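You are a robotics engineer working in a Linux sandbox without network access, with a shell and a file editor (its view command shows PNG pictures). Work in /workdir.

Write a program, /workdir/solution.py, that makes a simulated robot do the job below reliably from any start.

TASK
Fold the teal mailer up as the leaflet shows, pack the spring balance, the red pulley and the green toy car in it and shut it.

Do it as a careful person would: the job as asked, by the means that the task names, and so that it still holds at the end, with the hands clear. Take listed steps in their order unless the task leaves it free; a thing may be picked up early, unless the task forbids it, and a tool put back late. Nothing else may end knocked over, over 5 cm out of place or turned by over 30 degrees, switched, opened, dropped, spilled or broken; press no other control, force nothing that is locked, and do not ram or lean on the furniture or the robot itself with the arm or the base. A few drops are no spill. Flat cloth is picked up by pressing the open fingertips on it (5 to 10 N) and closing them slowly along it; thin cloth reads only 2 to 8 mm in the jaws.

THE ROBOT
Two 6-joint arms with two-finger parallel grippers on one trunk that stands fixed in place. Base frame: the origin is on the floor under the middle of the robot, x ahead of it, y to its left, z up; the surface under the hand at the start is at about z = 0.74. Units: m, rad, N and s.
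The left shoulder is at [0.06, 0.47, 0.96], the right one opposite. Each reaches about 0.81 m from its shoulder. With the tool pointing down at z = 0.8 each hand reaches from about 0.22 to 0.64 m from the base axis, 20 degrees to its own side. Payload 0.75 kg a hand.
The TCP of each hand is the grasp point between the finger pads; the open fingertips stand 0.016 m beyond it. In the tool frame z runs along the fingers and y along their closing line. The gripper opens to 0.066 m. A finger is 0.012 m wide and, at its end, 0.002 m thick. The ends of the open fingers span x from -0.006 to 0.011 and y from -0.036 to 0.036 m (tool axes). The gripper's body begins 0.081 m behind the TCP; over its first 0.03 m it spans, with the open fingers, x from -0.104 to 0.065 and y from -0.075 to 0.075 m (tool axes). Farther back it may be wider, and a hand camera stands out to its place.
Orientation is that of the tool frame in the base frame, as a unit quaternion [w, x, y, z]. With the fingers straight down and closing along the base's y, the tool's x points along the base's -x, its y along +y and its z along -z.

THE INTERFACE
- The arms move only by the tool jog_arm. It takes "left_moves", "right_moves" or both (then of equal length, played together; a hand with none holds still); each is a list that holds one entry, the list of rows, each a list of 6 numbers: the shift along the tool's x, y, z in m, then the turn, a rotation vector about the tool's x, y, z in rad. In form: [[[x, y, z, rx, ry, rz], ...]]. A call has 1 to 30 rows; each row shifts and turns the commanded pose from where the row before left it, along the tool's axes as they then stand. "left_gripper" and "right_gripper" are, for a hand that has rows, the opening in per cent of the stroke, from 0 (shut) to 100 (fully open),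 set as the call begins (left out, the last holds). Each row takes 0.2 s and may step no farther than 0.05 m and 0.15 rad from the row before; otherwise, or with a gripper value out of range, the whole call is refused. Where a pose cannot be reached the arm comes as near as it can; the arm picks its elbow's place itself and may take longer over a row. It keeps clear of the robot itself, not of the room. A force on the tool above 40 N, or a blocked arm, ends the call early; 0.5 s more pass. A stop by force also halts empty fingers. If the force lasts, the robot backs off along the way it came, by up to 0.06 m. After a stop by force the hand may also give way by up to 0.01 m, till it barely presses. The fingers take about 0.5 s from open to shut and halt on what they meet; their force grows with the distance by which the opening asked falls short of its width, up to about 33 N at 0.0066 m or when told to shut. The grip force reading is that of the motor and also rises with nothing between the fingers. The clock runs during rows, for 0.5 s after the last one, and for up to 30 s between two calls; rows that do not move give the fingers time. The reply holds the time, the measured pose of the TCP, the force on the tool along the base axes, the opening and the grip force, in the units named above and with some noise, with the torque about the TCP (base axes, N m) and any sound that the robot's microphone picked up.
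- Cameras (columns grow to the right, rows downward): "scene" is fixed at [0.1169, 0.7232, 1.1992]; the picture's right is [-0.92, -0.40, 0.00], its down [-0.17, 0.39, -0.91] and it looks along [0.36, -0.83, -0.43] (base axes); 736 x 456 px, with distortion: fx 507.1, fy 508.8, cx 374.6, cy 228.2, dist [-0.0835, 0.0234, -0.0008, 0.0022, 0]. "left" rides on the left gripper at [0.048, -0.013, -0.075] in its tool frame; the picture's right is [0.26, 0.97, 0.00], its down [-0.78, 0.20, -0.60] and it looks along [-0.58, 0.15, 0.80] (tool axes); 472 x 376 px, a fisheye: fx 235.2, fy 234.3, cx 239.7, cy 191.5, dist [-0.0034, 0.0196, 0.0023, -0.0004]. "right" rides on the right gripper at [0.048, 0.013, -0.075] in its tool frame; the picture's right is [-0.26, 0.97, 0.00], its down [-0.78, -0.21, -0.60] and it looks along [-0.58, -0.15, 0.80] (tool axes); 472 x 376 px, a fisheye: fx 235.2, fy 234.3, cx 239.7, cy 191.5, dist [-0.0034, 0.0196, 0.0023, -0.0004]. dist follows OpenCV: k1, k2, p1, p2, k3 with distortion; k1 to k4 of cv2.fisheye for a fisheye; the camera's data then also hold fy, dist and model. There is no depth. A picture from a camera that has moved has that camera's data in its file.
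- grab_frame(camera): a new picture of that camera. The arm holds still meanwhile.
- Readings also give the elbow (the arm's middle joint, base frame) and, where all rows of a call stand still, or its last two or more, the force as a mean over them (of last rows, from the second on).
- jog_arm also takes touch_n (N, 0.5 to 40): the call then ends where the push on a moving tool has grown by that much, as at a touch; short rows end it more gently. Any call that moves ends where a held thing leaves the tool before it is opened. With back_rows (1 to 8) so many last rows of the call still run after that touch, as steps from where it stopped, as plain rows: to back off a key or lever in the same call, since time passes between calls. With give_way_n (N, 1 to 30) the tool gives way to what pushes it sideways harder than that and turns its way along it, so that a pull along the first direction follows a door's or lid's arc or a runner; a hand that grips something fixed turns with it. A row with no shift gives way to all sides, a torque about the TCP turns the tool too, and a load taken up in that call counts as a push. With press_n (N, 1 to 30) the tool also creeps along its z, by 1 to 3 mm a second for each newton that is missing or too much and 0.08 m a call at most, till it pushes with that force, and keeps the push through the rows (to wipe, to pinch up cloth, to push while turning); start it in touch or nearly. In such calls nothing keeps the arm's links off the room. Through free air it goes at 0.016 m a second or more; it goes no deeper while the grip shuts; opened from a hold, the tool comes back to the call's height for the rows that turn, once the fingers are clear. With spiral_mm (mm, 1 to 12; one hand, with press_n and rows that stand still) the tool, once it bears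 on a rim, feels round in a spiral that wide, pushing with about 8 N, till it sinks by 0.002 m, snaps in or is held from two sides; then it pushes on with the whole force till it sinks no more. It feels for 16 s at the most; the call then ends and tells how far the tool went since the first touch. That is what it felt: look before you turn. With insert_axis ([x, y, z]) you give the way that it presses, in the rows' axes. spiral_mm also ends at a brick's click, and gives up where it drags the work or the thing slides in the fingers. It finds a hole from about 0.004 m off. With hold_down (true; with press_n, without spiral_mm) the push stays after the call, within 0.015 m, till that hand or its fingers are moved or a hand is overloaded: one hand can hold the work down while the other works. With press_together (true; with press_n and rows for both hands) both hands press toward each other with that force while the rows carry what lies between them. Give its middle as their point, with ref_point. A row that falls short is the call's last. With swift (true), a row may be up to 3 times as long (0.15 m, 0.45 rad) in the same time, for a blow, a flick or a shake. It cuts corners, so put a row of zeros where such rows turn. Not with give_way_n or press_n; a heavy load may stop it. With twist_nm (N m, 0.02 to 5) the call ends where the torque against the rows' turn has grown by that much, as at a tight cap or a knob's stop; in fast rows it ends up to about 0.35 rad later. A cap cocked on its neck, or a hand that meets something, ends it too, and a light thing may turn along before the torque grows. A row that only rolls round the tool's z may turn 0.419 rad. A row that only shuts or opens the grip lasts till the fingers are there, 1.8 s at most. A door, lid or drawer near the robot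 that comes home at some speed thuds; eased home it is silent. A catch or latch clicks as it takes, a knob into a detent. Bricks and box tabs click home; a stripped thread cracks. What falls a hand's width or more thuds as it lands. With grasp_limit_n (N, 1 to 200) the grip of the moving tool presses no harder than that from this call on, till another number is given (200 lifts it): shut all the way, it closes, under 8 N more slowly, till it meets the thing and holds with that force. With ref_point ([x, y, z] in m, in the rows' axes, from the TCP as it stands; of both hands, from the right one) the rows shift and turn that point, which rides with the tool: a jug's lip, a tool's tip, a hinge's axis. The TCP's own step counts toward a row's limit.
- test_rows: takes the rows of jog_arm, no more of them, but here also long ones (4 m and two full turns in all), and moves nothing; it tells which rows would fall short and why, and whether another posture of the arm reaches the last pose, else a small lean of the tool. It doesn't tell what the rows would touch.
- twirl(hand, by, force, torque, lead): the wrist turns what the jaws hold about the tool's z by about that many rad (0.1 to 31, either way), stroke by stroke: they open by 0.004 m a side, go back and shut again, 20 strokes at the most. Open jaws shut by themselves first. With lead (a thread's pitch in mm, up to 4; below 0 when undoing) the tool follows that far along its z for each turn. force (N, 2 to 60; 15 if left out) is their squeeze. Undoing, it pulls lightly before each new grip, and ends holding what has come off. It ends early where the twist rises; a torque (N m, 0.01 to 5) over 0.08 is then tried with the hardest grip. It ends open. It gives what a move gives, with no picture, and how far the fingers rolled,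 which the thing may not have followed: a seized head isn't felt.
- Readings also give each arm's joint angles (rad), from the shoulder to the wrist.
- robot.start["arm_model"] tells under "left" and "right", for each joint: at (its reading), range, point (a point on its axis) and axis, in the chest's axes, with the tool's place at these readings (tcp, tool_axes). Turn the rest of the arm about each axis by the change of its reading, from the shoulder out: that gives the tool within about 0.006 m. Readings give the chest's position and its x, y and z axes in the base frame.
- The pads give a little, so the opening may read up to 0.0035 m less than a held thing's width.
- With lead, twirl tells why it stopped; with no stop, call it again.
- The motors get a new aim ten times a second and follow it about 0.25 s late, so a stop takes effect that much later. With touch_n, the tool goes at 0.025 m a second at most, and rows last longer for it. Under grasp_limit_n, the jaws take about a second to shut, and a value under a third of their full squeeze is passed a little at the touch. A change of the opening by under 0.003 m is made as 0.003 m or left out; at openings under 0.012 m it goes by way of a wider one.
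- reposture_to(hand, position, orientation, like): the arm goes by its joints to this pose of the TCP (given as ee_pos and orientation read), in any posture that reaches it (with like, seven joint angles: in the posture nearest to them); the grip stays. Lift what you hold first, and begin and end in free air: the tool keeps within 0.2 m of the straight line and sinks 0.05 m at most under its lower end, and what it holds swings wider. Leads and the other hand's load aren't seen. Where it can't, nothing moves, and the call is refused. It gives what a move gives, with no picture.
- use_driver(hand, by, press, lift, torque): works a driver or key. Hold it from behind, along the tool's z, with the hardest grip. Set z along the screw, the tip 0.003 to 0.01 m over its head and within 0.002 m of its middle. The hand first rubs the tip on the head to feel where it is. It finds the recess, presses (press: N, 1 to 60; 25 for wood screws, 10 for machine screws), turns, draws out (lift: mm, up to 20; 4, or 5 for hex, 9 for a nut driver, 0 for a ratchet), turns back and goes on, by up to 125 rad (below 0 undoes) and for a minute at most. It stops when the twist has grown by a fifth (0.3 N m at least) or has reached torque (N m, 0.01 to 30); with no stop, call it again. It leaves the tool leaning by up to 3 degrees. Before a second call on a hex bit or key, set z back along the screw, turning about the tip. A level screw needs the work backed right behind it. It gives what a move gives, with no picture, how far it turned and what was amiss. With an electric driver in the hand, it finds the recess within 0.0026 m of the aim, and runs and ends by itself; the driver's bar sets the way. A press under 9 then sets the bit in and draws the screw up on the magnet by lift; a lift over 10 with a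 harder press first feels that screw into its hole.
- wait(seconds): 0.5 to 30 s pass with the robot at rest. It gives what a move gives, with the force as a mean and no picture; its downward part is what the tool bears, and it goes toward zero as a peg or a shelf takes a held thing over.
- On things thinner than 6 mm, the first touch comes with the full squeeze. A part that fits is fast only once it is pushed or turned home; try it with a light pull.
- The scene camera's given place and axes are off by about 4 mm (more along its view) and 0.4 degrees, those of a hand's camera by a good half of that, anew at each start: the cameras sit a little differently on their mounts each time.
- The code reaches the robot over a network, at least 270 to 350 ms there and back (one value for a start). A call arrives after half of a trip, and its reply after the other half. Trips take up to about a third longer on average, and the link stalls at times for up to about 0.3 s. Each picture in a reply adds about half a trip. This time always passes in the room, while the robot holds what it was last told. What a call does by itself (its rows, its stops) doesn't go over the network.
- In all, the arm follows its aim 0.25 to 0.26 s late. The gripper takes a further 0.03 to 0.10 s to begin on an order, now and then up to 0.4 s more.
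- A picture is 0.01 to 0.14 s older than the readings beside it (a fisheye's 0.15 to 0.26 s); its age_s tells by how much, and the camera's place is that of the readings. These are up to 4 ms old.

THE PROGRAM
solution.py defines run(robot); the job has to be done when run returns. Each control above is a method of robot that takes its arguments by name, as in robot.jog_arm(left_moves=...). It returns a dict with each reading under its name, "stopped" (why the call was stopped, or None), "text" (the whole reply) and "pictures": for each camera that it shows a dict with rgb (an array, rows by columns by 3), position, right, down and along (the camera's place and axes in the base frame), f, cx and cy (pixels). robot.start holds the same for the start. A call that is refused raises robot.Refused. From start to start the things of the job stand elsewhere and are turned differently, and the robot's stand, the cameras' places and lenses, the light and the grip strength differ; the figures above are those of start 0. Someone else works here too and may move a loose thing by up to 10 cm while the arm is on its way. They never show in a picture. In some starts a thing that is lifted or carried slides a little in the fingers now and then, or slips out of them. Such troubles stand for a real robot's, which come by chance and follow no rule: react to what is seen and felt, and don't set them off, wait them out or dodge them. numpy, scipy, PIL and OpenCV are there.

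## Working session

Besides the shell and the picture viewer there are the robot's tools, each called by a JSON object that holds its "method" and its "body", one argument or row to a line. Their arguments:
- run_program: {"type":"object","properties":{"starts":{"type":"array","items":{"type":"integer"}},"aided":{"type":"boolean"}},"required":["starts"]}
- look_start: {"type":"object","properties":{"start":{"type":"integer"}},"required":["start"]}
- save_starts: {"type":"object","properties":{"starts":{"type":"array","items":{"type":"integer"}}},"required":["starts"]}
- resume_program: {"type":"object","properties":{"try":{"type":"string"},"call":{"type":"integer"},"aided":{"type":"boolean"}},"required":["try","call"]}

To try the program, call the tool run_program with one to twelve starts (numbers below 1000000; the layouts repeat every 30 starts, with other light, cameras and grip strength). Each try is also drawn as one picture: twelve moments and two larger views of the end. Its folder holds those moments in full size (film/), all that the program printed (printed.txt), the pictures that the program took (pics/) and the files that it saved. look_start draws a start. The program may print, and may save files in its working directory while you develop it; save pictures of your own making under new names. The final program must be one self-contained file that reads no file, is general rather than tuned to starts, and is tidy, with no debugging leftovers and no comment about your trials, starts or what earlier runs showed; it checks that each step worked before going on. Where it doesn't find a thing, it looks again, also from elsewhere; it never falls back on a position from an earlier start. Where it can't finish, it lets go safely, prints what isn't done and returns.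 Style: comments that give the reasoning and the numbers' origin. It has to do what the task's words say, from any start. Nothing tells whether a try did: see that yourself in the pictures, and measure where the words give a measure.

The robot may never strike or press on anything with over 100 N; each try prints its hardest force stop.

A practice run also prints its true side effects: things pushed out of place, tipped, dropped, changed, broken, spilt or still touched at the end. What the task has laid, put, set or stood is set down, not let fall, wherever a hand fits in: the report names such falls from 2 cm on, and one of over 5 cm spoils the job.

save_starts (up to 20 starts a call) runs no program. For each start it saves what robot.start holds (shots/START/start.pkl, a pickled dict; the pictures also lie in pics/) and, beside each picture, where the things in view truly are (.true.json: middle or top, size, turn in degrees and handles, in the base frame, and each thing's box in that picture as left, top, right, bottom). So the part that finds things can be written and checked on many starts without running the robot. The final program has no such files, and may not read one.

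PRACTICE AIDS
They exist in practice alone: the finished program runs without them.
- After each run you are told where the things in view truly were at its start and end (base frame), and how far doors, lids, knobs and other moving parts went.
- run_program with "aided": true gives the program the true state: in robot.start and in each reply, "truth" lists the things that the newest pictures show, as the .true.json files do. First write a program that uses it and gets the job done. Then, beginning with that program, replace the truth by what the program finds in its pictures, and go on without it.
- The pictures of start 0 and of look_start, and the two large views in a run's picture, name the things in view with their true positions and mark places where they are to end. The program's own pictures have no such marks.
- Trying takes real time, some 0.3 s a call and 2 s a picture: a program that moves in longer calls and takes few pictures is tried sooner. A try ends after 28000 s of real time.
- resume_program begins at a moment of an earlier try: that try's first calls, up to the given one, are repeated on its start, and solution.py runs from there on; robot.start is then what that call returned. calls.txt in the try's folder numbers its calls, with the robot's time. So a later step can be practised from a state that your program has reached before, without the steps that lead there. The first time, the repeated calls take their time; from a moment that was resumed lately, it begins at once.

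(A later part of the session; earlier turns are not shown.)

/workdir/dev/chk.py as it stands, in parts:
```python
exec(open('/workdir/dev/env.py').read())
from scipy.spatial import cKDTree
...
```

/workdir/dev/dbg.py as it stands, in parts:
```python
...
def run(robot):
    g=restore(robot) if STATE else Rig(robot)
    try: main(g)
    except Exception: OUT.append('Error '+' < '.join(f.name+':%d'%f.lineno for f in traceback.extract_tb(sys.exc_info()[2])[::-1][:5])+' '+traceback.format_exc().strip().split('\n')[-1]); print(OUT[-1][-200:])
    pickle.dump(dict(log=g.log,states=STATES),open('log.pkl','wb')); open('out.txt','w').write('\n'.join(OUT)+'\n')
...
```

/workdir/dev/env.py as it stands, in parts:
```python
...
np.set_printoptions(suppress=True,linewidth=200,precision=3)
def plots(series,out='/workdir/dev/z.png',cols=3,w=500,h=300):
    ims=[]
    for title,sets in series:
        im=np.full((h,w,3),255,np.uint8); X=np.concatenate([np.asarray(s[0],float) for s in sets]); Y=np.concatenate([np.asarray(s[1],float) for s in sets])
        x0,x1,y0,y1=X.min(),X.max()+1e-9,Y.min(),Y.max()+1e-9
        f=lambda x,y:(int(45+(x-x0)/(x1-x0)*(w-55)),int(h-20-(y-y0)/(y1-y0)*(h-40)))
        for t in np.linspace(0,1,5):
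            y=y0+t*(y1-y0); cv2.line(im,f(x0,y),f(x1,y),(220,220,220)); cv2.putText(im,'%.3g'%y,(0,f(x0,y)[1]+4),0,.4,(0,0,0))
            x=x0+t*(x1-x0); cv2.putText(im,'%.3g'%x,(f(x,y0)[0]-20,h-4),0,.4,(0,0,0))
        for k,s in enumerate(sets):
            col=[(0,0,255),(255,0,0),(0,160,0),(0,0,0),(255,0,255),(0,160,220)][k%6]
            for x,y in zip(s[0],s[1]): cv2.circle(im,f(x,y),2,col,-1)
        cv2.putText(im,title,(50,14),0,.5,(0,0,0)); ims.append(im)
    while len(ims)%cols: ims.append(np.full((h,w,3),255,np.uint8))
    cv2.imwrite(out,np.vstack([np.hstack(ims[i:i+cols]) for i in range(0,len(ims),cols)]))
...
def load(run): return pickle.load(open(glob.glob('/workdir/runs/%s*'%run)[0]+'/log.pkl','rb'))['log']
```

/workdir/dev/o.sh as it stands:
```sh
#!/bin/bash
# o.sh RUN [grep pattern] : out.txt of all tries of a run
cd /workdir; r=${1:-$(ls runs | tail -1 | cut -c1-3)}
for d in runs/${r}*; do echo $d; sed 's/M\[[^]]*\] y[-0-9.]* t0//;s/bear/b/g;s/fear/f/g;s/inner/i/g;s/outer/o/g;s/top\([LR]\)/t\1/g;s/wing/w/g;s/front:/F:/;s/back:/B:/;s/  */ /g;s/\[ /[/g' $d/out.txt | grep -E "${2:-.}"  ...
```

```bash
cd /workdir && ls runs | tail -12; W=200 dev/o.sh '060*26' 'OBS|setback|Error|==|!' | tail -60
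```

```text
059_start26
059_start5
059_start7
059_start9
060_start14
060_start18
060_start21
060_start26
060_start5
060_start7
060_start8
060_start9
runs/060_start26
92 == state prepare
103 OBS held 869/889 moved 0 1 0.1
116 OBS lift bL 883/900 moved 1 -2 -0.4 bL:19/-99
134 OBS back 789/816 moved -3 0 0.9 B:82/82 bL:-6/-5
151 OBS lift fL 782/799 moved -1 -0 0.5 fL:15/-99
176 OBS front 1350/1368 moved 4 0 -1.1 F:84/-99 fL:-7/-6
176 == state walls
187 OBS held 755/774 moved 1 1 0.1
201 OBS fL 770/802 moved 4 -5 -3.8 F:76/75 fL:95/93
223 OBS bL 1345/1370 moved -1 1 -0.2 B:77/-99 bL:91/89
235 OBS held 671/715 moved 2 -1 -0.0
250 OBS bR 702/751 moved -1 1 -0.0 B:76/75 bR:92/89
265 OBS fR 728/768 moved -0 1 -0.1 F:79/78 fR:83/82
265 == state ears
284 OBS upright 716/762 moved 0 0 -0.0 F:85/84 B:84/82
301 OBS lift iR 724/765 moved -0 0 -0.0 iR:1/-99
319 OBS lift iR 733/775 moved 0 1 0.1 iR:11/-99
341 OBS raise oR 785/817 moved 0 -0 0.1 oR:42/43 tR:40/-99 iR:14/-99
341 == state raisedR
366 ! heard: click, click
380 OBS roll oR 1228/1238 moved -1 -0 0.0 F:89/-99 B:89/-99 fR:90/89 bR:90/89 oR:90/90 tR:75/88 iR:91/91
380 == state sideR
393 OBS held 689/704 moved 1 2 0.1
411 OBS lift iL 663/682 moved 0 -1 0.1 iL:12/-99
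433 OBS raise oL 629/649 moved -0 -1 -0.3 oL:42/43 tL:41/-99 iL:18/-99
433 == state raisedL
448 ! heard: click, click
470 OBS roll oL 1066/1080 moved 1 1 0.0 F:90/-99 B:89/-99 fL:90/90 bL:90/90 oL:91/90 tL:64/89 iL:87/91
470 == state sideL
478 OBS held 694/704 moved -1 -6 0.7 ERR -0.1 -2.0 0.3
491 OBS tuck 676/692 moved 2 -1 -0.6 ERR 0.5 -2.8 0.3 tuck:52/54
505 OBS wL 741/755 moved -0 -0 -0.1 ERR 0.5 -3.2 0.3 wL:43/45
528 OBS crease wL 1123/1135 moved 3 4 -0.6 wL:96/95
536 OBS held 530/549 moved -0 3 -0.0
548 OBS wR 555/580 moved 1 0 0.3 wR:44/45
572 OBS crease wR 1089/1122 moved -20 -17 -19.0 ERR 2.1 -2.1 0.5 wR:50/46
581 OBS held 604/646 moved -1 2 -0.6 ERR 1.6 2.3 -0.4
607 OBS crease wR 1189/1202 moved 4 -4 0.7 wR:93/90
607 == state ws
620 OBS held 744/748 moved 2 1 0.2 ERR 0.9 -2.7 -0.0
639 OBS lean 1136/1157 moved -1 2 -0.2 lid:-33/-30 tuck:45/41
639 == state flaps
671 OBS green toy car 1145/1173 moved 0 -0 -0.0
704 OBS red pulley 1139/1170 moved -0 0 -0.1
736 OBS spring balance 1134/1162 moved -0 0 0.0
736 == state goods
748 OBS held 769/789 moved 1 -2 0.2 ERR 0.7 -2.6 -0.2
748 setback sw out of reach
757 OBS sw 1162/1186 moved -1 2 -0.1 lid:-33/-30 tuck:45/41
769 OBS held 773/794 moved 1 -1 0.2 ERR 0.5 -2.0 -0.1
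769 setback sw out of reach
778 OBS sw 1154/1182 moved -1 2 -0.1 lid:-33/-30 tuck:45/41
789 OBS held 775/794 moved 1 -2 0.2
789 setback sw out of reach
798 OBS sw 1157/1184 moved -1 1 -0.1 lid:-33/-30 tuck:45/41
Error work:845 < shut:906 < stages:966 < main:978 < run:942 <run_path>.Stuck: sw
```

```bash
cd /workdir && W=200 dev/o.sh '060*26' | awk '$1>=505 && $1<=610' | sed 's/B:[0-9]* //; s/b[LR]:[0-9]* //g; s/f[LR]:[0-9]* //g; s/[iot][LR]:[0-9]* //g'; W=200 dev/o.sh '060*14' 'OBS crease|Error';W=200 dev/o.sh '060*21' 'OBS crease|Error'; W=200 dev/o.sh '060*8' 'OBS crease|Error'; W=200 dev/o.sh '060*t9' 'OBS crease|Error'
```

```text
505 OBS wL 741/755 moved -0 -0 -0.1 ERR 0.5 -3.2 0.3 wL:43/45
510 in l at[56. 103.8 118.6] e[2. 0.8 0.6] F[-4 2 2] g43.8 F:90 wL:49
511 in l at[52.9 93.5 117.9] e[3.9 3.5 -0.1] F[5 1 -3] g43.8 F:90 wL:66
512 in l at[52.9 81.6 118. ] e[5.9 5.6 0. ] F[-4 2 2] g43.8 M[.351, .066, .742] y-3.0 t1 F:90 wL:92
513 in l at[49.6 62.2 117.4] e[0.6 1.2 -0.6] F[-4 3 2] g44.1 M[.352, .066, .743] y-3.0 t1 F:90 lid:-2 tuck:54 wL:124
514 in l at[52.6 49.6 118.7] e[0.6 1.6 0.7] F[-4 3 3] g43.8 M[.352, .066, .743] y-3.0 t1 F:90 lid:-3 tuck:54 wL:140
515 shut l at[52.6 48.2 119. ] e[0.6 0.2 1. ] F[-3 3 1] g30.2 F:90 lid:-5 tuck:54 wL:144
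516 flat l at[52.8 48.1 119. ] e[0.8 0.1 1. ] F[-3 2 2] g16.5 F:90 lid:-2 tuck:54 wL:158
518 dwelt l at[51.3 47.9 117.3] e[-0.7 -0.1 -0.7] F[3 -2 -4] g16.8 F:90 tuck:54 wL:157
519 open l at[45.5 55.3 118.2] e[0.5 0.3 0.2] F[4 -1 -3] g45.8 F:90 tuck:54 wL:127
520 off l at[44.5 135.8 118.4] e[-0.5 0.8 0.4] F[3 -1 -3] g45.8 F:90 wL:95
528 OBS crease wL 1123/1135 moved 3 4 -0.6 wL:96/95
530 at l at[-19.6 87.5 46.3] e[0.4 2.7 0.3] F[-2 2 2] g35.7 F:90 tuck:54 wL:95
533 pinch l at[-20.4 85.4 46.4] e[-0.4 0.6 0.4] F[3 -4 0] g8.4 M[.355, .067, .743] y-4.0 t1 F:90 tuck:54 wL:95
534 hold l at[-21.8 86.4 44.7] e[-1.8 1.6 -1.3] F[-2 -1 12] g8.4 F:90 tuck:54 wL:95
536 OBS held 530/549 moved -0 3 -0.0
539 pinch r at[58.5 -114.1 126.2] e[-0. 1.6 0.8] F[-5 -4 2] g2.0 F:90 lid:-2 tuck:54 wL:95
540 w r at[19.6 -82.1 128.6] e[-0.4 1.4 1.9] F[-2 -6 3] g2.0 F:90 tuck:54 wL:95 wR:80
542 back r at[30.2 -102.3 128. ] e[-0.6 2. 1.6] F[0 4 0] g1.7 F:90 tuck:54 wL:95 wR:45
544 out r at[17.2 -122. 164.9] e[1.9 -0.8 -0.2] F[4 5 -1] g29.9 F:90 tuck:54 wL:95 wR:45
548 OBS wR 555/580 moved 1 0 0.3 wR:44/45
553 in r at[56. -101.7 120.7] e[2. 1.3 2.7] F[-3 -3 2] g43.8 F:90 tuck:54 wL:95 wR:46
554 in r at[54.6 -90.9 120.7] e[5.6 -0.9 2.7] F[-3 -3 1] g43.8 M[.354, .069, .742] y-3.0 t1 F:90 tuck:54 wL:95 wR:60
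555 in r at[58.5 -81.7 120.1] e[11.5 -5.7 2.1] F[-2 -7 2] g43.8 M[.354, .069, .743] y-3.0 t1 F:90 lid:3 tuck:54 wL:95 wR:75
556 in r at[71.5 -74.9 118.7] e[22.5 -13.9 0.7] F[-2 -11 2] g43.5 M[.356, .069, .745] y-2.0 t3 F:90 lid:4 tuck:54 wL:95 wR:76
557 in r at[83.3 -67.5 120.2] e[31.3 -19.5 2.2] F[-2 -14 4] g43.5 M[.362, .072, .746] y1.0 t3 F:90 lid:3 tuck:54 wL:95 wR:62
558 shut r at[80.2 -66. 119.2] e[28.2 -18. 1.2] F[4 -7 6] g29.9 M[.363, .073, .745] y1.0 t3 F:90 tuck:54 wL:95 wR:61
559 flat r at[78. -63.4 119.7] e[26. -15.4 1.7] F[2 -8 -1] g17.7 M[.364, .074, .746] y2.0 t3 F:90 tuck:54 wL:95 wR:61
561 dwelt r at[73.9 -60.4 124.1] e[21.9 -12.4 6.1] F[4 -6 4] g17.4 M[.364, .075, .748] y1.0 t4 F:90 tuck:54 wL:95 wR:59
562 open r at[72.2 -71.7 120.4] e[27.2 -16.7 2.4] F[9 -1 -2] g45.8 M[.354, .072, .746] y-4.0 t3 F:90 tuck:53 wL:95 wR:58
563 off r at[22.2 -116.6 115.8] e[-22.8 18.4 -2.2] F[3 18 -10] g46.1 M[.318, .044, .745] y-17.0 t3 F:90 lid:-8 tuck:52 wL:95 wR:45
572 OBS crease wR 1089/1122 moved -20 -17 -19.0 ERR 2.1 -2.1 0.5 wR:50/46
574 at l at[-21.3 86.9 44.9] e[-1.3 2.1 -1.1] F[-3 2 2] g36.0 F:90 tuck:52 wL:95 wR:46
577 pinch l at[-19. 83.5 47.9] e[1. -1.3 1.9] F[0 0 -3] g8.4 F:90 tuck:52 wL:94 wR:46
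578 hold l at[-20.4 85. 45.5] e[-0.4 0.2 -0.5] F[3 -1 7] g8.4 F:90 tuck:52 wL:94 wR:46
581 OBS held 604/646 moved -1 2 -0.6 ERR 1.6 2.3 -0.4
581 tight route right 15 19
587 in r at[56.1 -100.6 119.6] e[2.1 2.4 1.6] F[0 -4 2] g44.1 F:90 wL:94 wR:46
588 in r at[54.7 -89.2 119.6] e[5.7 0.8 1.6] F[-1 -6 2] g43.8 M[.332, .055, .743] y-22.0 t1 F:90 wL:94 wR:61
589 in r at[48.9 -75. 119.1] e[1.9 1. 1.1] F[-2 -7 1] g44.1 M[.333, .056, .744] y-22.0 t2 F:90 tuck:52 wL:94 wR:93
590 in r at[48.1 -58.9 119.6] e[-0.9 2.1 1.6] F[-3 -5 2] g44.1 M[.333, .056, .744] y-22.0 t2 F:90 lid:-2 tuck:52 wL:94 wR:121
591 in r at[50.6 -46. 120. ] e[-1.4 2. 2. ] F[-1 -6 2] g44.1 M[.334, .056, .744] y-22.0 t2 F:90 lid:-3 tuck:52 wL:94 wR:138
592 shut r at[49.1 -46.1 118.5] e[-2.9 1.9 0.5] F[1 1 2] g30.2 M[.334, .056, .743] y-22.0 t1 F:90 lid:-4 tuck:52 wL:94 wR:143
593 flat r at[49.2 -47. 117.5] e[-2.8 1. -0.5] F[0 4 -4] g16.2 M[.334, .056, .742] y-22.0 t1 F:90 tuck:52 wL:94 wR:156
595 dwelt r at[49.8 -46.2 118.6] e[-2.2 1.8 0.6] F[-2 -5 2] g18.3 M[.334, .056, .743] y-21.0 t1 F:90 lid:-2 tuck:52 wL:94 wR:154
596 open r at[44.8 -53.6 119.3] e[-0.2 1.4 1.3] F[1 5 -4] g46.4 F:90 tuck:52 wL:94 wR:126
597 off r at[42.6 -131.6 120.1] e[-2.4 3.4 2.1] F[1 3 -4] g46.4 F:90 wL:94 wR:90
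607 OBS crease wR 1189/1202 moved 4 -4 0.7 wR:93/90
607 == state ws
runs/060_start14
555 OBS crease wL 1142/1159 moved -0 4 1.3 wL:94/93 tR:88/85
602 OBS crease wR 1143/1155 moved -3 -2 -1.6 tR:88/85 wR:45/46
632 OBS crease wR 1151/1174 moved 2 1 0.1 tR:88/85 wR:44/46
663 OBS crease wR 1144/1160 moved 0 -1 -0.9 tR:88/85 wR:45/46
Error work:845 < flaps:880 < stages:966 < main:978 < run:942 <run_path>.Stuck: crease wR
runs/060_start21
513 OBS crease wL 1128/1159 moved -2 3 0.3 wL:87/88
560 OBS crease wR 1103/1122 moved -1 -2 -2.5 wR:45/46
590 OBS crease wR 1085/1100 moved -4 -4 -2.2 wR:45/46
624 OBS crease wR 1094/1116 moved 0 -2 -1.5 wR:45/46
Error work:845 < flaps:880 < stages:966 < main:978 < run:942 <run_path>.Stuck: crease wR
runs/060_start18
Error work:845 < side:870 < sideR:873 < stages:966 < main:978 <run_path>.Stuck: roll oR
runs/060_start8
590 OBS crease wL 1074/1082 moved -1 3 0.5 wL:92/92
635 OBS crease wR 1090/1096 moved 1 -4 -0.2 wR:93/90
runs/060_start9
534 OBS crease wL 1073/1086 moved -2 6 0.6 wL:93/93
578 OBS crease wR 1047/1063 moved -2 0 -1.9 wR:45/47
612 OBS crease wR 1072/1119 moved 3 -1 0.6 wR:71/92
645 OBS crease wR 1089/1096 moved 2 -1 0.7 wR:93/92
```

```bash
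cd /workdir && ls runs/060_start26 runs/060_start26/film; ls runs/060_start26/pics | wc -l; ls runs/060_start26/pics | tail -40 | tr '\n' ' '
```

```text
runs/060_start26:
calls.txt
film
film.png
log.pkl
out.txt
pics
printed.txt
solution.py

runs/060_start26/film:
00_0s.png
01_97s.png
02_189s.png
03_478s.png
04_658s.png
05_884s.png
06_1069s.png
07_1283s.png
08_1391s.png
09_1615s.png
10_1659s.png
11_1699s.png
276
766_right.json 766_right.png 773_right.json 773_right.png 778_left.json 778_left.png 779_right.json 779_right.png 780_scene.json 780_scene.png 791_left.json 791_left.png 792_scene.json 792_scene.png 799_left.json 799_left.png 800_right.json 800_right.png 801_scene.json 801_scene.png 812_left.json 812_left.png 813_scene.json 813_scene.png 820_left.json 820_left.png 821_right.json 821_right.png 822_scene.json 822_scene.png 832_left.json 832_left.png 833_scene.json 833_scene.png 840_left.json 840_left.png 841_right.json 841_right.png 842_scene.json 842_scene.png 
```

```bash
cd /workdir && for s in t5 26 t7 18; do W=200 dev/o.sh "060*$s" | grep -E "^[0-9]+ (ell|roll|level|home|lift [lr] |light|drag|away|press|!|OBS roll|setback)|runs" | sed 's/B:[0-9]* //; s/b[LR]:[0-9]* //g; s/f[LR]:[0-9]* //g;s/M\[[^]]*\] //' | head -42; done | cut -c1-130
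```

```text
runs/060_start5
57 drag l at[-45.3 92.6 3.9] e[2.6 3.1 0. ] F[0 5 9] g0.0 r at[-123.2 -263.6 2.5] e[-1.1 -2.4 0.1] F[5 2 0] g0.0 
85 drag l at[-15.2 157.5 4.1] e[-0.7 -1. 0.3] F[4 -1 0] g0.0 r at[-44.4 -198.4 2.6] e[-2.6 -1.9 0.5] F[5 4 0] g0.0 
112 drag l at[-5.5 176.9 4. ] e[1.4 0.8 0.2] F[4 0 2] g0.0 r at[-13.4 -184.2 2.6] e[0.4 -0.5 0.4] F[4 3 -2] g0.0 
356 ell r at[-8.3 -139. 80. ] e[0.7 -1.2 -0.7] F[-2 -4 1] g55.5 F:82 iR:11 oR:53 tR:44
357 ell r at[-7.2 -100.1 76.9] e[1.8 -1.3 -2. ] F[-3 -4 2] g55.5 F:82 iR:13 oR:75 tR:56
358 ell r at[-7.6 -77.5 63.6] e[1.4 -1.6 -0.5] F[-3 -4 2] g55.5 F:82 iR:15 oR:88 tR:66
359 ell r at[-7. -73.1 47.6] e[2. -0.3 0.3] F[-2 -5 3] g55.5 F:82 iR:27 oR:89 tR:79
360 roll r at[-8.8 -74.3 35. ] e[0.2 -1.7 -2.5] F[-2 -4 2] g52.8 F:83 iR:42 oR:88 tR:85
361 roll r at[-10.2 -73.7 26.6] e[-1.2 -1. -3.5] F[-2 -5 3] g41.8 F:83 iR:56 oR:88 tR:88
362 roll r at[-10.5 -75.5 21.6] e[-1.5 0.6 -3.2] F[-2 -5 2] g33.1 F:83 iR:67 oR:89 tR:87
363 level r at[-10.6 -77.8 21.1] e[-1.6 1.2 -0.5] F[-3 -7 2] g21.3 F:83 iR:77 oR:89 tR:88
364 home r at[-10.5 -83.1 22.2] e[-1.5 1.4 0.6] F[3 8 -6] g8.4 F:83 iR:110 oR:90 tR:70
367 light r at[-10. -81.8 40.2] e[-1. 2.7 2.2] F[2 3 0] g11.4 F:83 iR:102 oR:90 tR:71
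368 drag r at[-11.8 -82.1 25. ] e[-2.8 2.4 -3. ] F[3 6 18] g12.5 F:83 iR:104 oR:90 tR:71
371 away r at[-11.4 -82.6 104.1] e[-2.4 1.9 1.1] F[0 1 -2] g35.7 F:83 iR:109 oR:90 tR:70
375 press10 r at[-7.6 -80.8 63.9] e[0.4 1.7 0.9] F[3 2 15] g0.0 F:83 iR:70 oR:53 tR:48
376 press16 r at[-7.6 -81.4 63.5] e[0.4 1.1 0.5] F[4 5 21] g0.0 F:84 iR:73 oR:53 tR:46
377 press22 r at[-7.6 -81.9 63.4] e[0.4 0.6 0.4] F[6 7 27] g0.0 F:84 iR:75 oR:53 tR:43
390 OBS roll oR 1331/1369 moved -1 -2 -0.0 F:85/-99 B:83/-99 fR:92/84 bR:96/89 oR:53/52 tR:58/47 iR:52/64
runs/060_start26
57 drag l at[-6. 130.3 4.4] e[3.3 2.4 -0.2] F[-1 6 6] g0.0 r at[-53.7 -230.5 3. ] e[1. -2.7 0.1] F[4 2 1] g0.0 
82 drag l at[-3.9 173. 4.5] e[1.9 1. 0.2] F[3 0 1] g0.0 r at[-21.4 -187.5 3. ] e[0.5 -1.3 0.1] F[5 2 1] g0.0 
344 ell r at[-8.6 -137.7 81.5] e[0.4 0.1 0.9] F[-1 -4 1] g56.0 F:82 iR:10 oR:53 tR:44
345 ell r at[-7.4 -99.5 80.9] e[1.6 -0.7 2. ] F[-1 -6 1] g56.0 F:81 iR:12 oR:74 tR:54
346 ell r at[-7.4 -75.3 66.7] e[1.6 0.6 2.6] F[-2 -5 2] g56.0 F:81 iR:15 oR:87 tR:65
347 ell r at[-7.4 -71.7 51. ] e[1.6 1.1 3.6] F[-2 -6 2] g56.0 F:81 iR:24 oR:88 tR:78
348 roll r at[-7.5 -71.8 39.4] e[1.5 0.8 1.9] F[-2 -4 4] g52.2 F:81 iR:40 oR:88 tR:82
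349 roll r at[-9.1 -70.5 30.9] e[-0.1 2.2 0.7] F[-1 -4 3] g42.3 F:82 iR:56 oR:88 tR:81
350 roll r at[-10.1 -74.7 24.6] e[-1.1 1.3 -0.1] F[-1 -3 3] g34.2 F:82 iR:73 oR:88 tR:80
351 level r at[-10.5 -77.6 24.3] e[-1.5 1.4 -0.4] F[-2 -7 0] g20.3 F:82 iR:86 oR:89 tR:79
352 home r at[-9.9 -81.8 24.9] e[-0.9 2.7 0.3] F[4 11 -6] g8.4 F:82 iR:112 oR:90 tR:68
355 light r at[-9.1 -82.2 38.4] e[-0.1 2.3 0.4] F[1 7 -1] g8.4 F:82 iR:110 oR:90 tR:70
356 drag r at[-9.4 -82. 31.6] e[-0.4 2.5 3.6] F[1 3 24] g9.0 F:82 iR:107 oR:90 tR:73
359 away r at[-8.9 -83.6 104.2] e[0.1 0.9 1.2] F[0 1 -2] g35.7 F:82 iR:105 oR:90 tR:74
365 press10 r at[-8.4 -83.9 63.5] e[-0.4 -1.4 0.5] F[1 0 16] g0.0 F:83 iR:100 oR:90 tR:80
366 ! heard: click, click
366 press16 r at[-8.4 -83.2 63.1] e[-0.4 -0.7 0.1] F[1 1 24] g0.0 F:83 iR:97 oR:90 tR:83
367 press22 r at[-8.4 -82.7 62.5] e[-0.4 -0.2 -0.5] F[2 -1 33] g0.0 F:88 iR:91 oR:90 tR:88
380 OBS roll oR 1228/1238 moved -1 -0 0.0 F:89/-99 B:89/-99 fR:90/89 bR:90/89 oR:90/90 tR:75/88 iR:91/91
436 ell l at[-8.7 138.3 80.9] e[0.3 0.6 0.3] F[-2 2 0] g55.7 F:88 iL:10 iR:91 oL:53 oR:90 tL:49 tR:88
437 ell l at[-8.3 99.1 79.7] e[0.7 0.4 0.8] F[-3 4 1] g55.7 F:88 iL:11 iR:91 oL:74 oR:90 tL:59 tR:88
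438 ell l at[-8.2 75.9 65.4] e[0.8 -0. 1.3] F[-3 3 2] g55.7 F:88 iL:12 iR:91 oL:88 oR:90 tL:69 tR:88
439 ell l at[-8.1 72.5 49.7] e[0.9 -0.4 2.3] F[-2 3 2] g55.7 F:88 iL:16 iR:91 oL:90 oR:90 tL:86 tR:88
440 roll l at[-10.1 72.8 37.3] e[-1.1 0.1 -0.2] F[-2 3 3] g51.9 F:88 iL:22 iR:91 oL:90 oR:90 tL:99 tR:88
441 roll l at[-9.9 71.5 30.6] e[-0.9 -1.2 0.5] F[-3 2 4] g42.0 F:88 iL:35 iR:91 oL:90 oR:90 tL:99 tR:88
442 roll l at[-9.8 76.1 24.1] e[-0.8 -0. -0.6] F[-1 1 3] g33.3 F:88 iL:52 iR:91 oL:90 oR:90 tL:98 tR:88
443 level l at[-9.5 78.5 24.3] e[-0.5 -0.5 0.1] F[-2 3 0] g23.5 F:88 iL:61 iR:91 oL:90 oR:90 tL:98 tR:88
444 home l at[-9.6 85.8 27. ] e[-0.6 1.3 2.9] F[-2 2 -3] g8.1 F:88 iL:110 iR:91 oL:90 oR:90 tL:70 tR:88
447 light l at[-11.2 86. 38.5] e[-2.2 1.5 0.5] F[1 -1 1] g8.7 F:88 iL:107 iR:91 oL:90 oR:90 tL:74 tR:88
448 ! heard: click, click
448 drag l at[-9.8 86.1 28.4] e[-0.8 1.6 0.4] F[0 2 21] g9.0 F:89 iL:99 iR:91 oL:90 oR:90 tL:81 tR:88
451 away l at[-11.1 83.2 103.3] e[-2.1 -1.3 0.3] F[0 0 -4] g35.7 F:89 iL:98 iR:91 oL:90 oR:90 tL:81 tR:88
455 press10 l at[-8.4 83.3 63.7] e[-0.4 0.8 0.7] F[1 -1 16] g0.0 F:89 iL:92 iR:91 oL:90 oR:90 tL:88 tR:88
456 press16 l at[-8.3 83.4 63.5] e[-0.3 0.9 0.5] F[1 1 22] g0.0 F:89 iL:91 iR:91 oL:90 oR:90 tL:90 tR:88
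457 press22 l at[-8.2 83.3 63.5] e[-0.2 0.8 0.5] F[2 0 30] g0.0 F:89 iL:91 iR:91 oL:90 oR:90 tL:90 tR:88
470 OBS roll oL 1066/1080 moved 1 1 0.0 F:90/-99 B:89/-99 fL:90/90 bL:90/90 oL:91/90 tL:64/89 iL:87/91
748 setback sw out of reach
769 setback sw out of reach
789 setback sw out of reach
runs/060_start7
56 drag l at[23.6 63.2 3.7] e[0.8 3.5 0.3] F[-2 7 11] g0.0 r at[-78. -286.6 4.2] e[-0.2 0.1 0.5] F[5 3 1] g0.0 
85 drag l at[2.9 171. 3.6] e[-0.2 3.2 -0. ] F[-3 6 13] g0.0 r at[-22.7 -191.7 4.2] e[0.5 -0.5 -0.1] F[5 3 0] g0.0 
349 ell r at[-7. -137.9 80.9] e[2. -0.1 0.2] F[-3 -4 0] g55.6 F:82 iR:7 oR:56 tR:46
350 ell r at[-7.7 -100.4 79.8] e[1.3 -1.6 0.9] F[-3 -5 0] g55.5 F:82 iR:8 oR:78 tR:53
351 ell r at[-6.9 -76.9 64.7] e[2.1 -1. 0.6] F[-3 -6 1] g55.5 F:82 iR:12 oR:90 tR:67
352 ell r at[-5.9 -72.8 50.5] e[3.1 0. 3.2] F[-3 -6 4] g55.5 F:82 iR:26 oR:90 tR:75
353 roll r at[-7.2 -73.5 36.5] e[1.8 -0.9 -1. ] F[-2 -4 4] g51.7 F:83 iR:43 oR:90 tR:80
354 roll r at[-8.2 -74.3 29.2] e[0.8 -1.6 -0.9] F[-2 -5 4] g41.8 F:83 iR:53 oR:88 tR:85
355 roll r at[-8.8 -76.5 23.8] e[0.2 -0.4 -1. ] F[-1 -5 3] g33.0 F:83 iR:65 oR:88 tR:85
356 level r at[-8.4 -81.3 22.8] e[0.6 -2.3 -0.9] F[-2 -7 0] g20.7 F:83 iR:79 oR:89 tR:86
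357 home r at[-8. -86.5 23.7] e[1. -2. -0.1] F[1 4 -4] g8.4 F:83 iR:111 oR:90 tR:69
360 light r at[-10.4 -85.4 36.7] e[-1.4 -0.9 -1.3] F[2 3 0] g10.9 F:83 iR:106 oR:90 tR:70
361 ! heard: click, click
361 drag r at[-12. -86.7 22.1] e[-3. -2.2 -5.9] F[4 6 16] g9.4 F:86 iR:99 oR:90 tR:81
364 away r at[-8.6 -83.1 104.3] e[0.4 1.4 1.3] F[1 0 -2] g35.9 F:88 iR:99 oR:90 tR:80
370 press10 r at[-9.1 -82.3 63.4] e[-1.1 0.2 0.4] F[1 3 13] g0.0 F:88 iR:99 oR:90 tR:80
371 press16 r at[-9.2 -82.2 62.9] e[-1.2 0.3 -0.1] F[5 10 16] g0.0 F:88 iR:95 oR:90 tR:84
372 press22 r at[-9.3 -82. 62.7] e[-1.3 0.5 -0.3] F[7 9 19] g0.0 F:88 iR:92 oR:89 tR:87
385 OBS roll oR 1215/1222 moved 0 -2 0.3 F:89/-99 B:89/-99 fR:90/89 bR:90/89 oR:89/90 tR:73/88 iR:95/92
441 ell l at[-8.8 137.6 81. ] e[0.2 -0.2 0.3] F[-1 2 1] g56.0 F:88 iL:10 iR:92 oL:52 oR:90 tL:51 tR:88
442 ell l at[-9.6 98.8 79.5] e[-0.6 -0. 0.5] F[-3 2 0] g56.0 F:88 iL:12 iR:92 oL:72 oR:90 tL:62 tR:88
443 ell l at[-8.8 76.6 64.2] e[0.2 0.7 0.1] F[-1 3 2] g56.0 F:88 iL:14 iR:92 oL:84 oR:90 tL:74 tR:88
444 ell l at[-9. 71.5 49.5] e[0. -1.4 2.1] F[-2 3 3] g56.0 F:88 iL:16 iR:92 oL:88 oR:90 tL:87 tR:88
445 roll l at[-10. 72.3 37.5] e[-1. -0.3 0. ] F[-1 2 3] g52.2 F:88 iL:30 iR:92 oL:87 oR:90 tL:92 tR:88
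446 roll l at[-10.4 72.1 30.4] e[-1.4 -0.6 0.2] F[0 3 3] g43.2 F:88 iL:37 iR:92 oL:88 oR:90 tL:98 tR:88
447 roll l at[-10.5 74.7 25.8] e[-1.5 -1.4 1.1] F[-1 3 4] g31.3 F:88 iL:52 iR:92 oL:89 oR:90 tL:98 tR:88
448 ! stopped in row 3 (left hand): the held thing left the tool; the commanded pose is now the measured one
448 level l at[-9.8 79.8 25. ] e[0. 0. 0.] F[0 0 2] g20.0 F:88 iL:74 iR:92 oL:89 oR:90 tL:89 tR:88
451 level again l at[-9. 76.4 26.9] e[-0. -2.6 1. ] F[-1 1 0] g22.3 F:88 iL:75 iR:92 oL:89 oR:90 tL:87 tR:88
452 home l at[-8.8 82.1 29.2] e[0.2 -2.4 3.3] F[3 -5 -9] g8.3 F:88 iL:110 iR:92 oL:90 oR:90 tL:70 tR:88
455 light l at[-8. 82.3 44.7] e[1. -2.2 6.7] F[-1 1 4] g9.0 F:88 iL:109 iR:92 oL:90 oR:90 tL:69 tR:88
456 drag l at[-6.9 82.2 37.7] e[2.1 -2.3 9.7] F[-2 3 25] g9.5 F:88 iL:109 iR:92 oL:90 oR:90 tL:69 tR:88
459 away l at[-7.8 82. 110.8] e[1.2 -2.5 7.8] F[1 -1 -3] g36.1 F:88 iL:63 iR:92 oL:52 oR:90 tL:55 tR:88
465 press10 l at[-8.8 82.2 63. ] e[-0.8 -0.3 -0. ] F[1 -3 8] g0.0 F:88 iL:63 iR:92 oL:51 oR:90 tL:56 tR:88
466 press16 l at[-8.7 82.3 62.8] e[-0.7 -0.2 -0.2] F[2 -3 18] g0.0 F:88 iL:67 iR:92 oL:51 oR:90 tL:53 tR:88
467 press22 l at[-8.5 82.1 62.7] e[-0.5 -0.4 -0.3] F[0 3 27] g0.0 F:88 iL:71 iR:92 oL:52 oR:90 tL:50 tR:88
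480 OBS roll oL 1170/1198 moved -1 -1 -0.3 F:89/-99 B:88/-99 fL:87/86 bL:88/86 oL:49/52 tL:49/50 iL:70/64
runs/060_start18
57 drag l at[-52.1 163.8 3.3] e[0.7 0.4 -0.1] F[3 1 -1] g0.0 r at[23.3 -191.6 3.9] e[2.3 -4.7 0.1] F[0 4 0] g0.0 
87 drag l at[-22.4 180.1 3.3] e[0.8 0.8 0. ] F[3 1 -1] g0.0 r at[2.8 -176.4 3.7] e[-2.9 0.8 -0.1] F[-6 -7 10] g0.0 
332 drag l at[-12.5 -87.8 3.5] e[2.1 0.5 0.7] F[-3 5 8] g0.0 F:82 oR:45 tR:43
374 ell r at[-8.1 -137.7 82.5] e[0.9 0.1 1.8] F[-3 -5 0] g55.9 F:83 iR:7 oR:56 tR:45
375 ell r at[-7.6 -99.5 80.8] e[1.4 -0.7 1.9] F[-3 -6 0] g55.9 F:83 iR:8 oR:78 tR:53
376 ell r at[-7.4 -75.9 66.6] e[1.6 0.1 2.5] F[-3 -7 2] g55.9 F:83 iR:11 oR:90 tR:65
377 ell r at[-7.1 -71.4 51.9] e[1.9 1.4 4.5] F[-2 -8 3] g55.9 F:83 iR:22 oR:90 tR:77
378 roll r at[-8.1 -72.6 38.2] e[0.9 0. 0.7] F[-2 -6 3] g52.2 F:83 iR:38 oR:90 tR:83
379 roll r at[-9.5 -72.1 31.1] e[-0.5 0.6 1. ] F[-2 -6 3] g42.2 F:84 iR:48 oR:90 tR:88
380 roll r at[-9.9 -74.6 24.9] e[-0.9 1.5 0.2] F[-1 -6 4] g31.4 F:84 iR:61 oR:90 tR:89
381 ! stopped in row 3 (right hand): the held thing left the tool; the commanded pose is now the measured one
381 level r at[-9.5 -78.6 24.1] e[0. 0. 0.] F[0 5 6] g21.5 F:84 iR:73 oR:90 tR:89
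384 level again r at[-8.9 -77.6 29.3] e[0.1 1.4 4.4] F[0 -2 -3] g21.1 F:84 iR:74 oR:90 tR:87
385 home r at[-8.4 -82.8 31.3] e[0.6 1.7 6.4] F[2 13 -10] g8.5 F:84 iR:111 oR:90 tR:69
388 light r at[-5.8 -82.4 51.8] e[3.2 2.1 13.8] F[0 -3 3] g11.1 F:83 iR:93 oR:89 tR:77
389 drag r at[-6.9 -81.3 36. ] e[2.1 3.2 8. ] F[2 0 16] g13.3 F:83 iR:95 oR:89 tR:76
392 away r at[-6.2 -79.7 120.3] e[2.8 4.8 17.3] F[-1 1 -2] g36.3 F:83 iR:60 oR:53 tR:52
398 press10 r at[-6.8 -81.1 64.9] e[1.2 1.4 1.9] F[1 5 12] g0.0 F:83 iR:63 oR:52 tR:54
399 press16 r at[-6.7 -81.4 64.7] e[1.3 1.1 1.7] F[2 4 18] g0.0 F:83 iR:68 oR:52 tR:50
400 press22 r at[-6.7 -82.3 64.8] e[1.3 0.2 1.8] F[1 -2 19] g0.0 F:84 iR:70 oR:52 tR:48
413 OBS roll oR 1235/1262 moved 0 2 0.6 F:84/-99 B:82/-99 fR:85/82 bR:89/86 oR:52/51 tR:43/48 iR:65/60
```

```bash
cd /workdir && cat > dev/a.py <<'E'
exec(open('/workdir/dev/env.py').read())
ims=[]
for run in('060_start8','060_start9'):
    L=load(run); P=[r for r in L if 'pic' in r and r['tag'] in('hover','lifted','over','in')]
    for r in P[:12 if run[-1]=='8' else 4]: 
        im=r['pic']['rgb'][...,::-1].copy(); cv2.putText(im,r['tag'],(5,20),0,.7,(0,0,255),2); ims.append(cv2.resize(im,None,fx=.8,fy=.8,interpolation=cv2.INTER_AREA))
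cv2.imwrite('/workdir/dev/z.png',np.vstack([np.hstack(ims[i:i+4]) for i in range(0,16,4)]))
E
python3 dev/a.py; W=200 dev/o.sh '060*t9' | awk '$1>=675 && $1<=715' | sed 's/B:[0-9]* //; s/b[LR]:[0-9]* //g; s/f[LR]:[0-9]* //g; s/[iot][LR]:[0-9]* //g' | cut -c1-140
```

```text
675 OBS lean 1072/1085 moved -1 3 -0.6 lid:-34/-31 tuck:45/42
675 == state flaps
678 pic right goods lid:-31 tuck:42 wL:93 wR:92
680 pic right goods F:90 lid:-31 tuck:42 wL:93 wR:92
684 pic right hover lid:-31 tuck:42 wL:93
685 at r at[0.1 -411.1 28.3] e[0.1 -0.1 0.3] F[1 -1 3] g55.8 lid:-31 tuck:42 wL:93
686 grip r at[-1.6 -410.4 28. ] e[-1.6 0.5 -0. ] F[-3 -1 2] g28.5 lid:-31 tuck:42 wL:93
687 ! stopped in row 3 (right hand): the held thing left the tool; the commanded pose is now the measured one
689 lifted r at[0.7 -409.4 94. ] e[0.7 1.6 1. ] F[1 1 -3] g0.0 lid:-31 tuck:42 wL:93
690 pic right lifted lid:-31 tuck:42 wL:93
692 over r at[-6.7 -26.1 91. ] e[0.7 -0.1 0. ] F[-2 -7 1] g0.0 F:90 lid:-31 tuck:42 wL:93 wR:92
693 pic right over F:90 lid:-31 wL:93 wR:92
697 down r at[21.2 -24.5 18.4] e[1.2 1.5 2.7] F[-2 -6 2] g0.0 F:90 lid:-31 wR:92
698 open r at[21.7 -24.6 17.3] e[1.8 1.4 1.6] F[0 1 2] g38.1 F:90 lid:-31 wR:92
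700 pic right in F:90 lid:-31 wL:93 wR:92
706 OBS green toy car 1077/1090 moved 0 0 0.1
709 pic right goods lid:-31 tuck:42 wL:93 wR:92
711 pic right goods wL:93 wR:92
```

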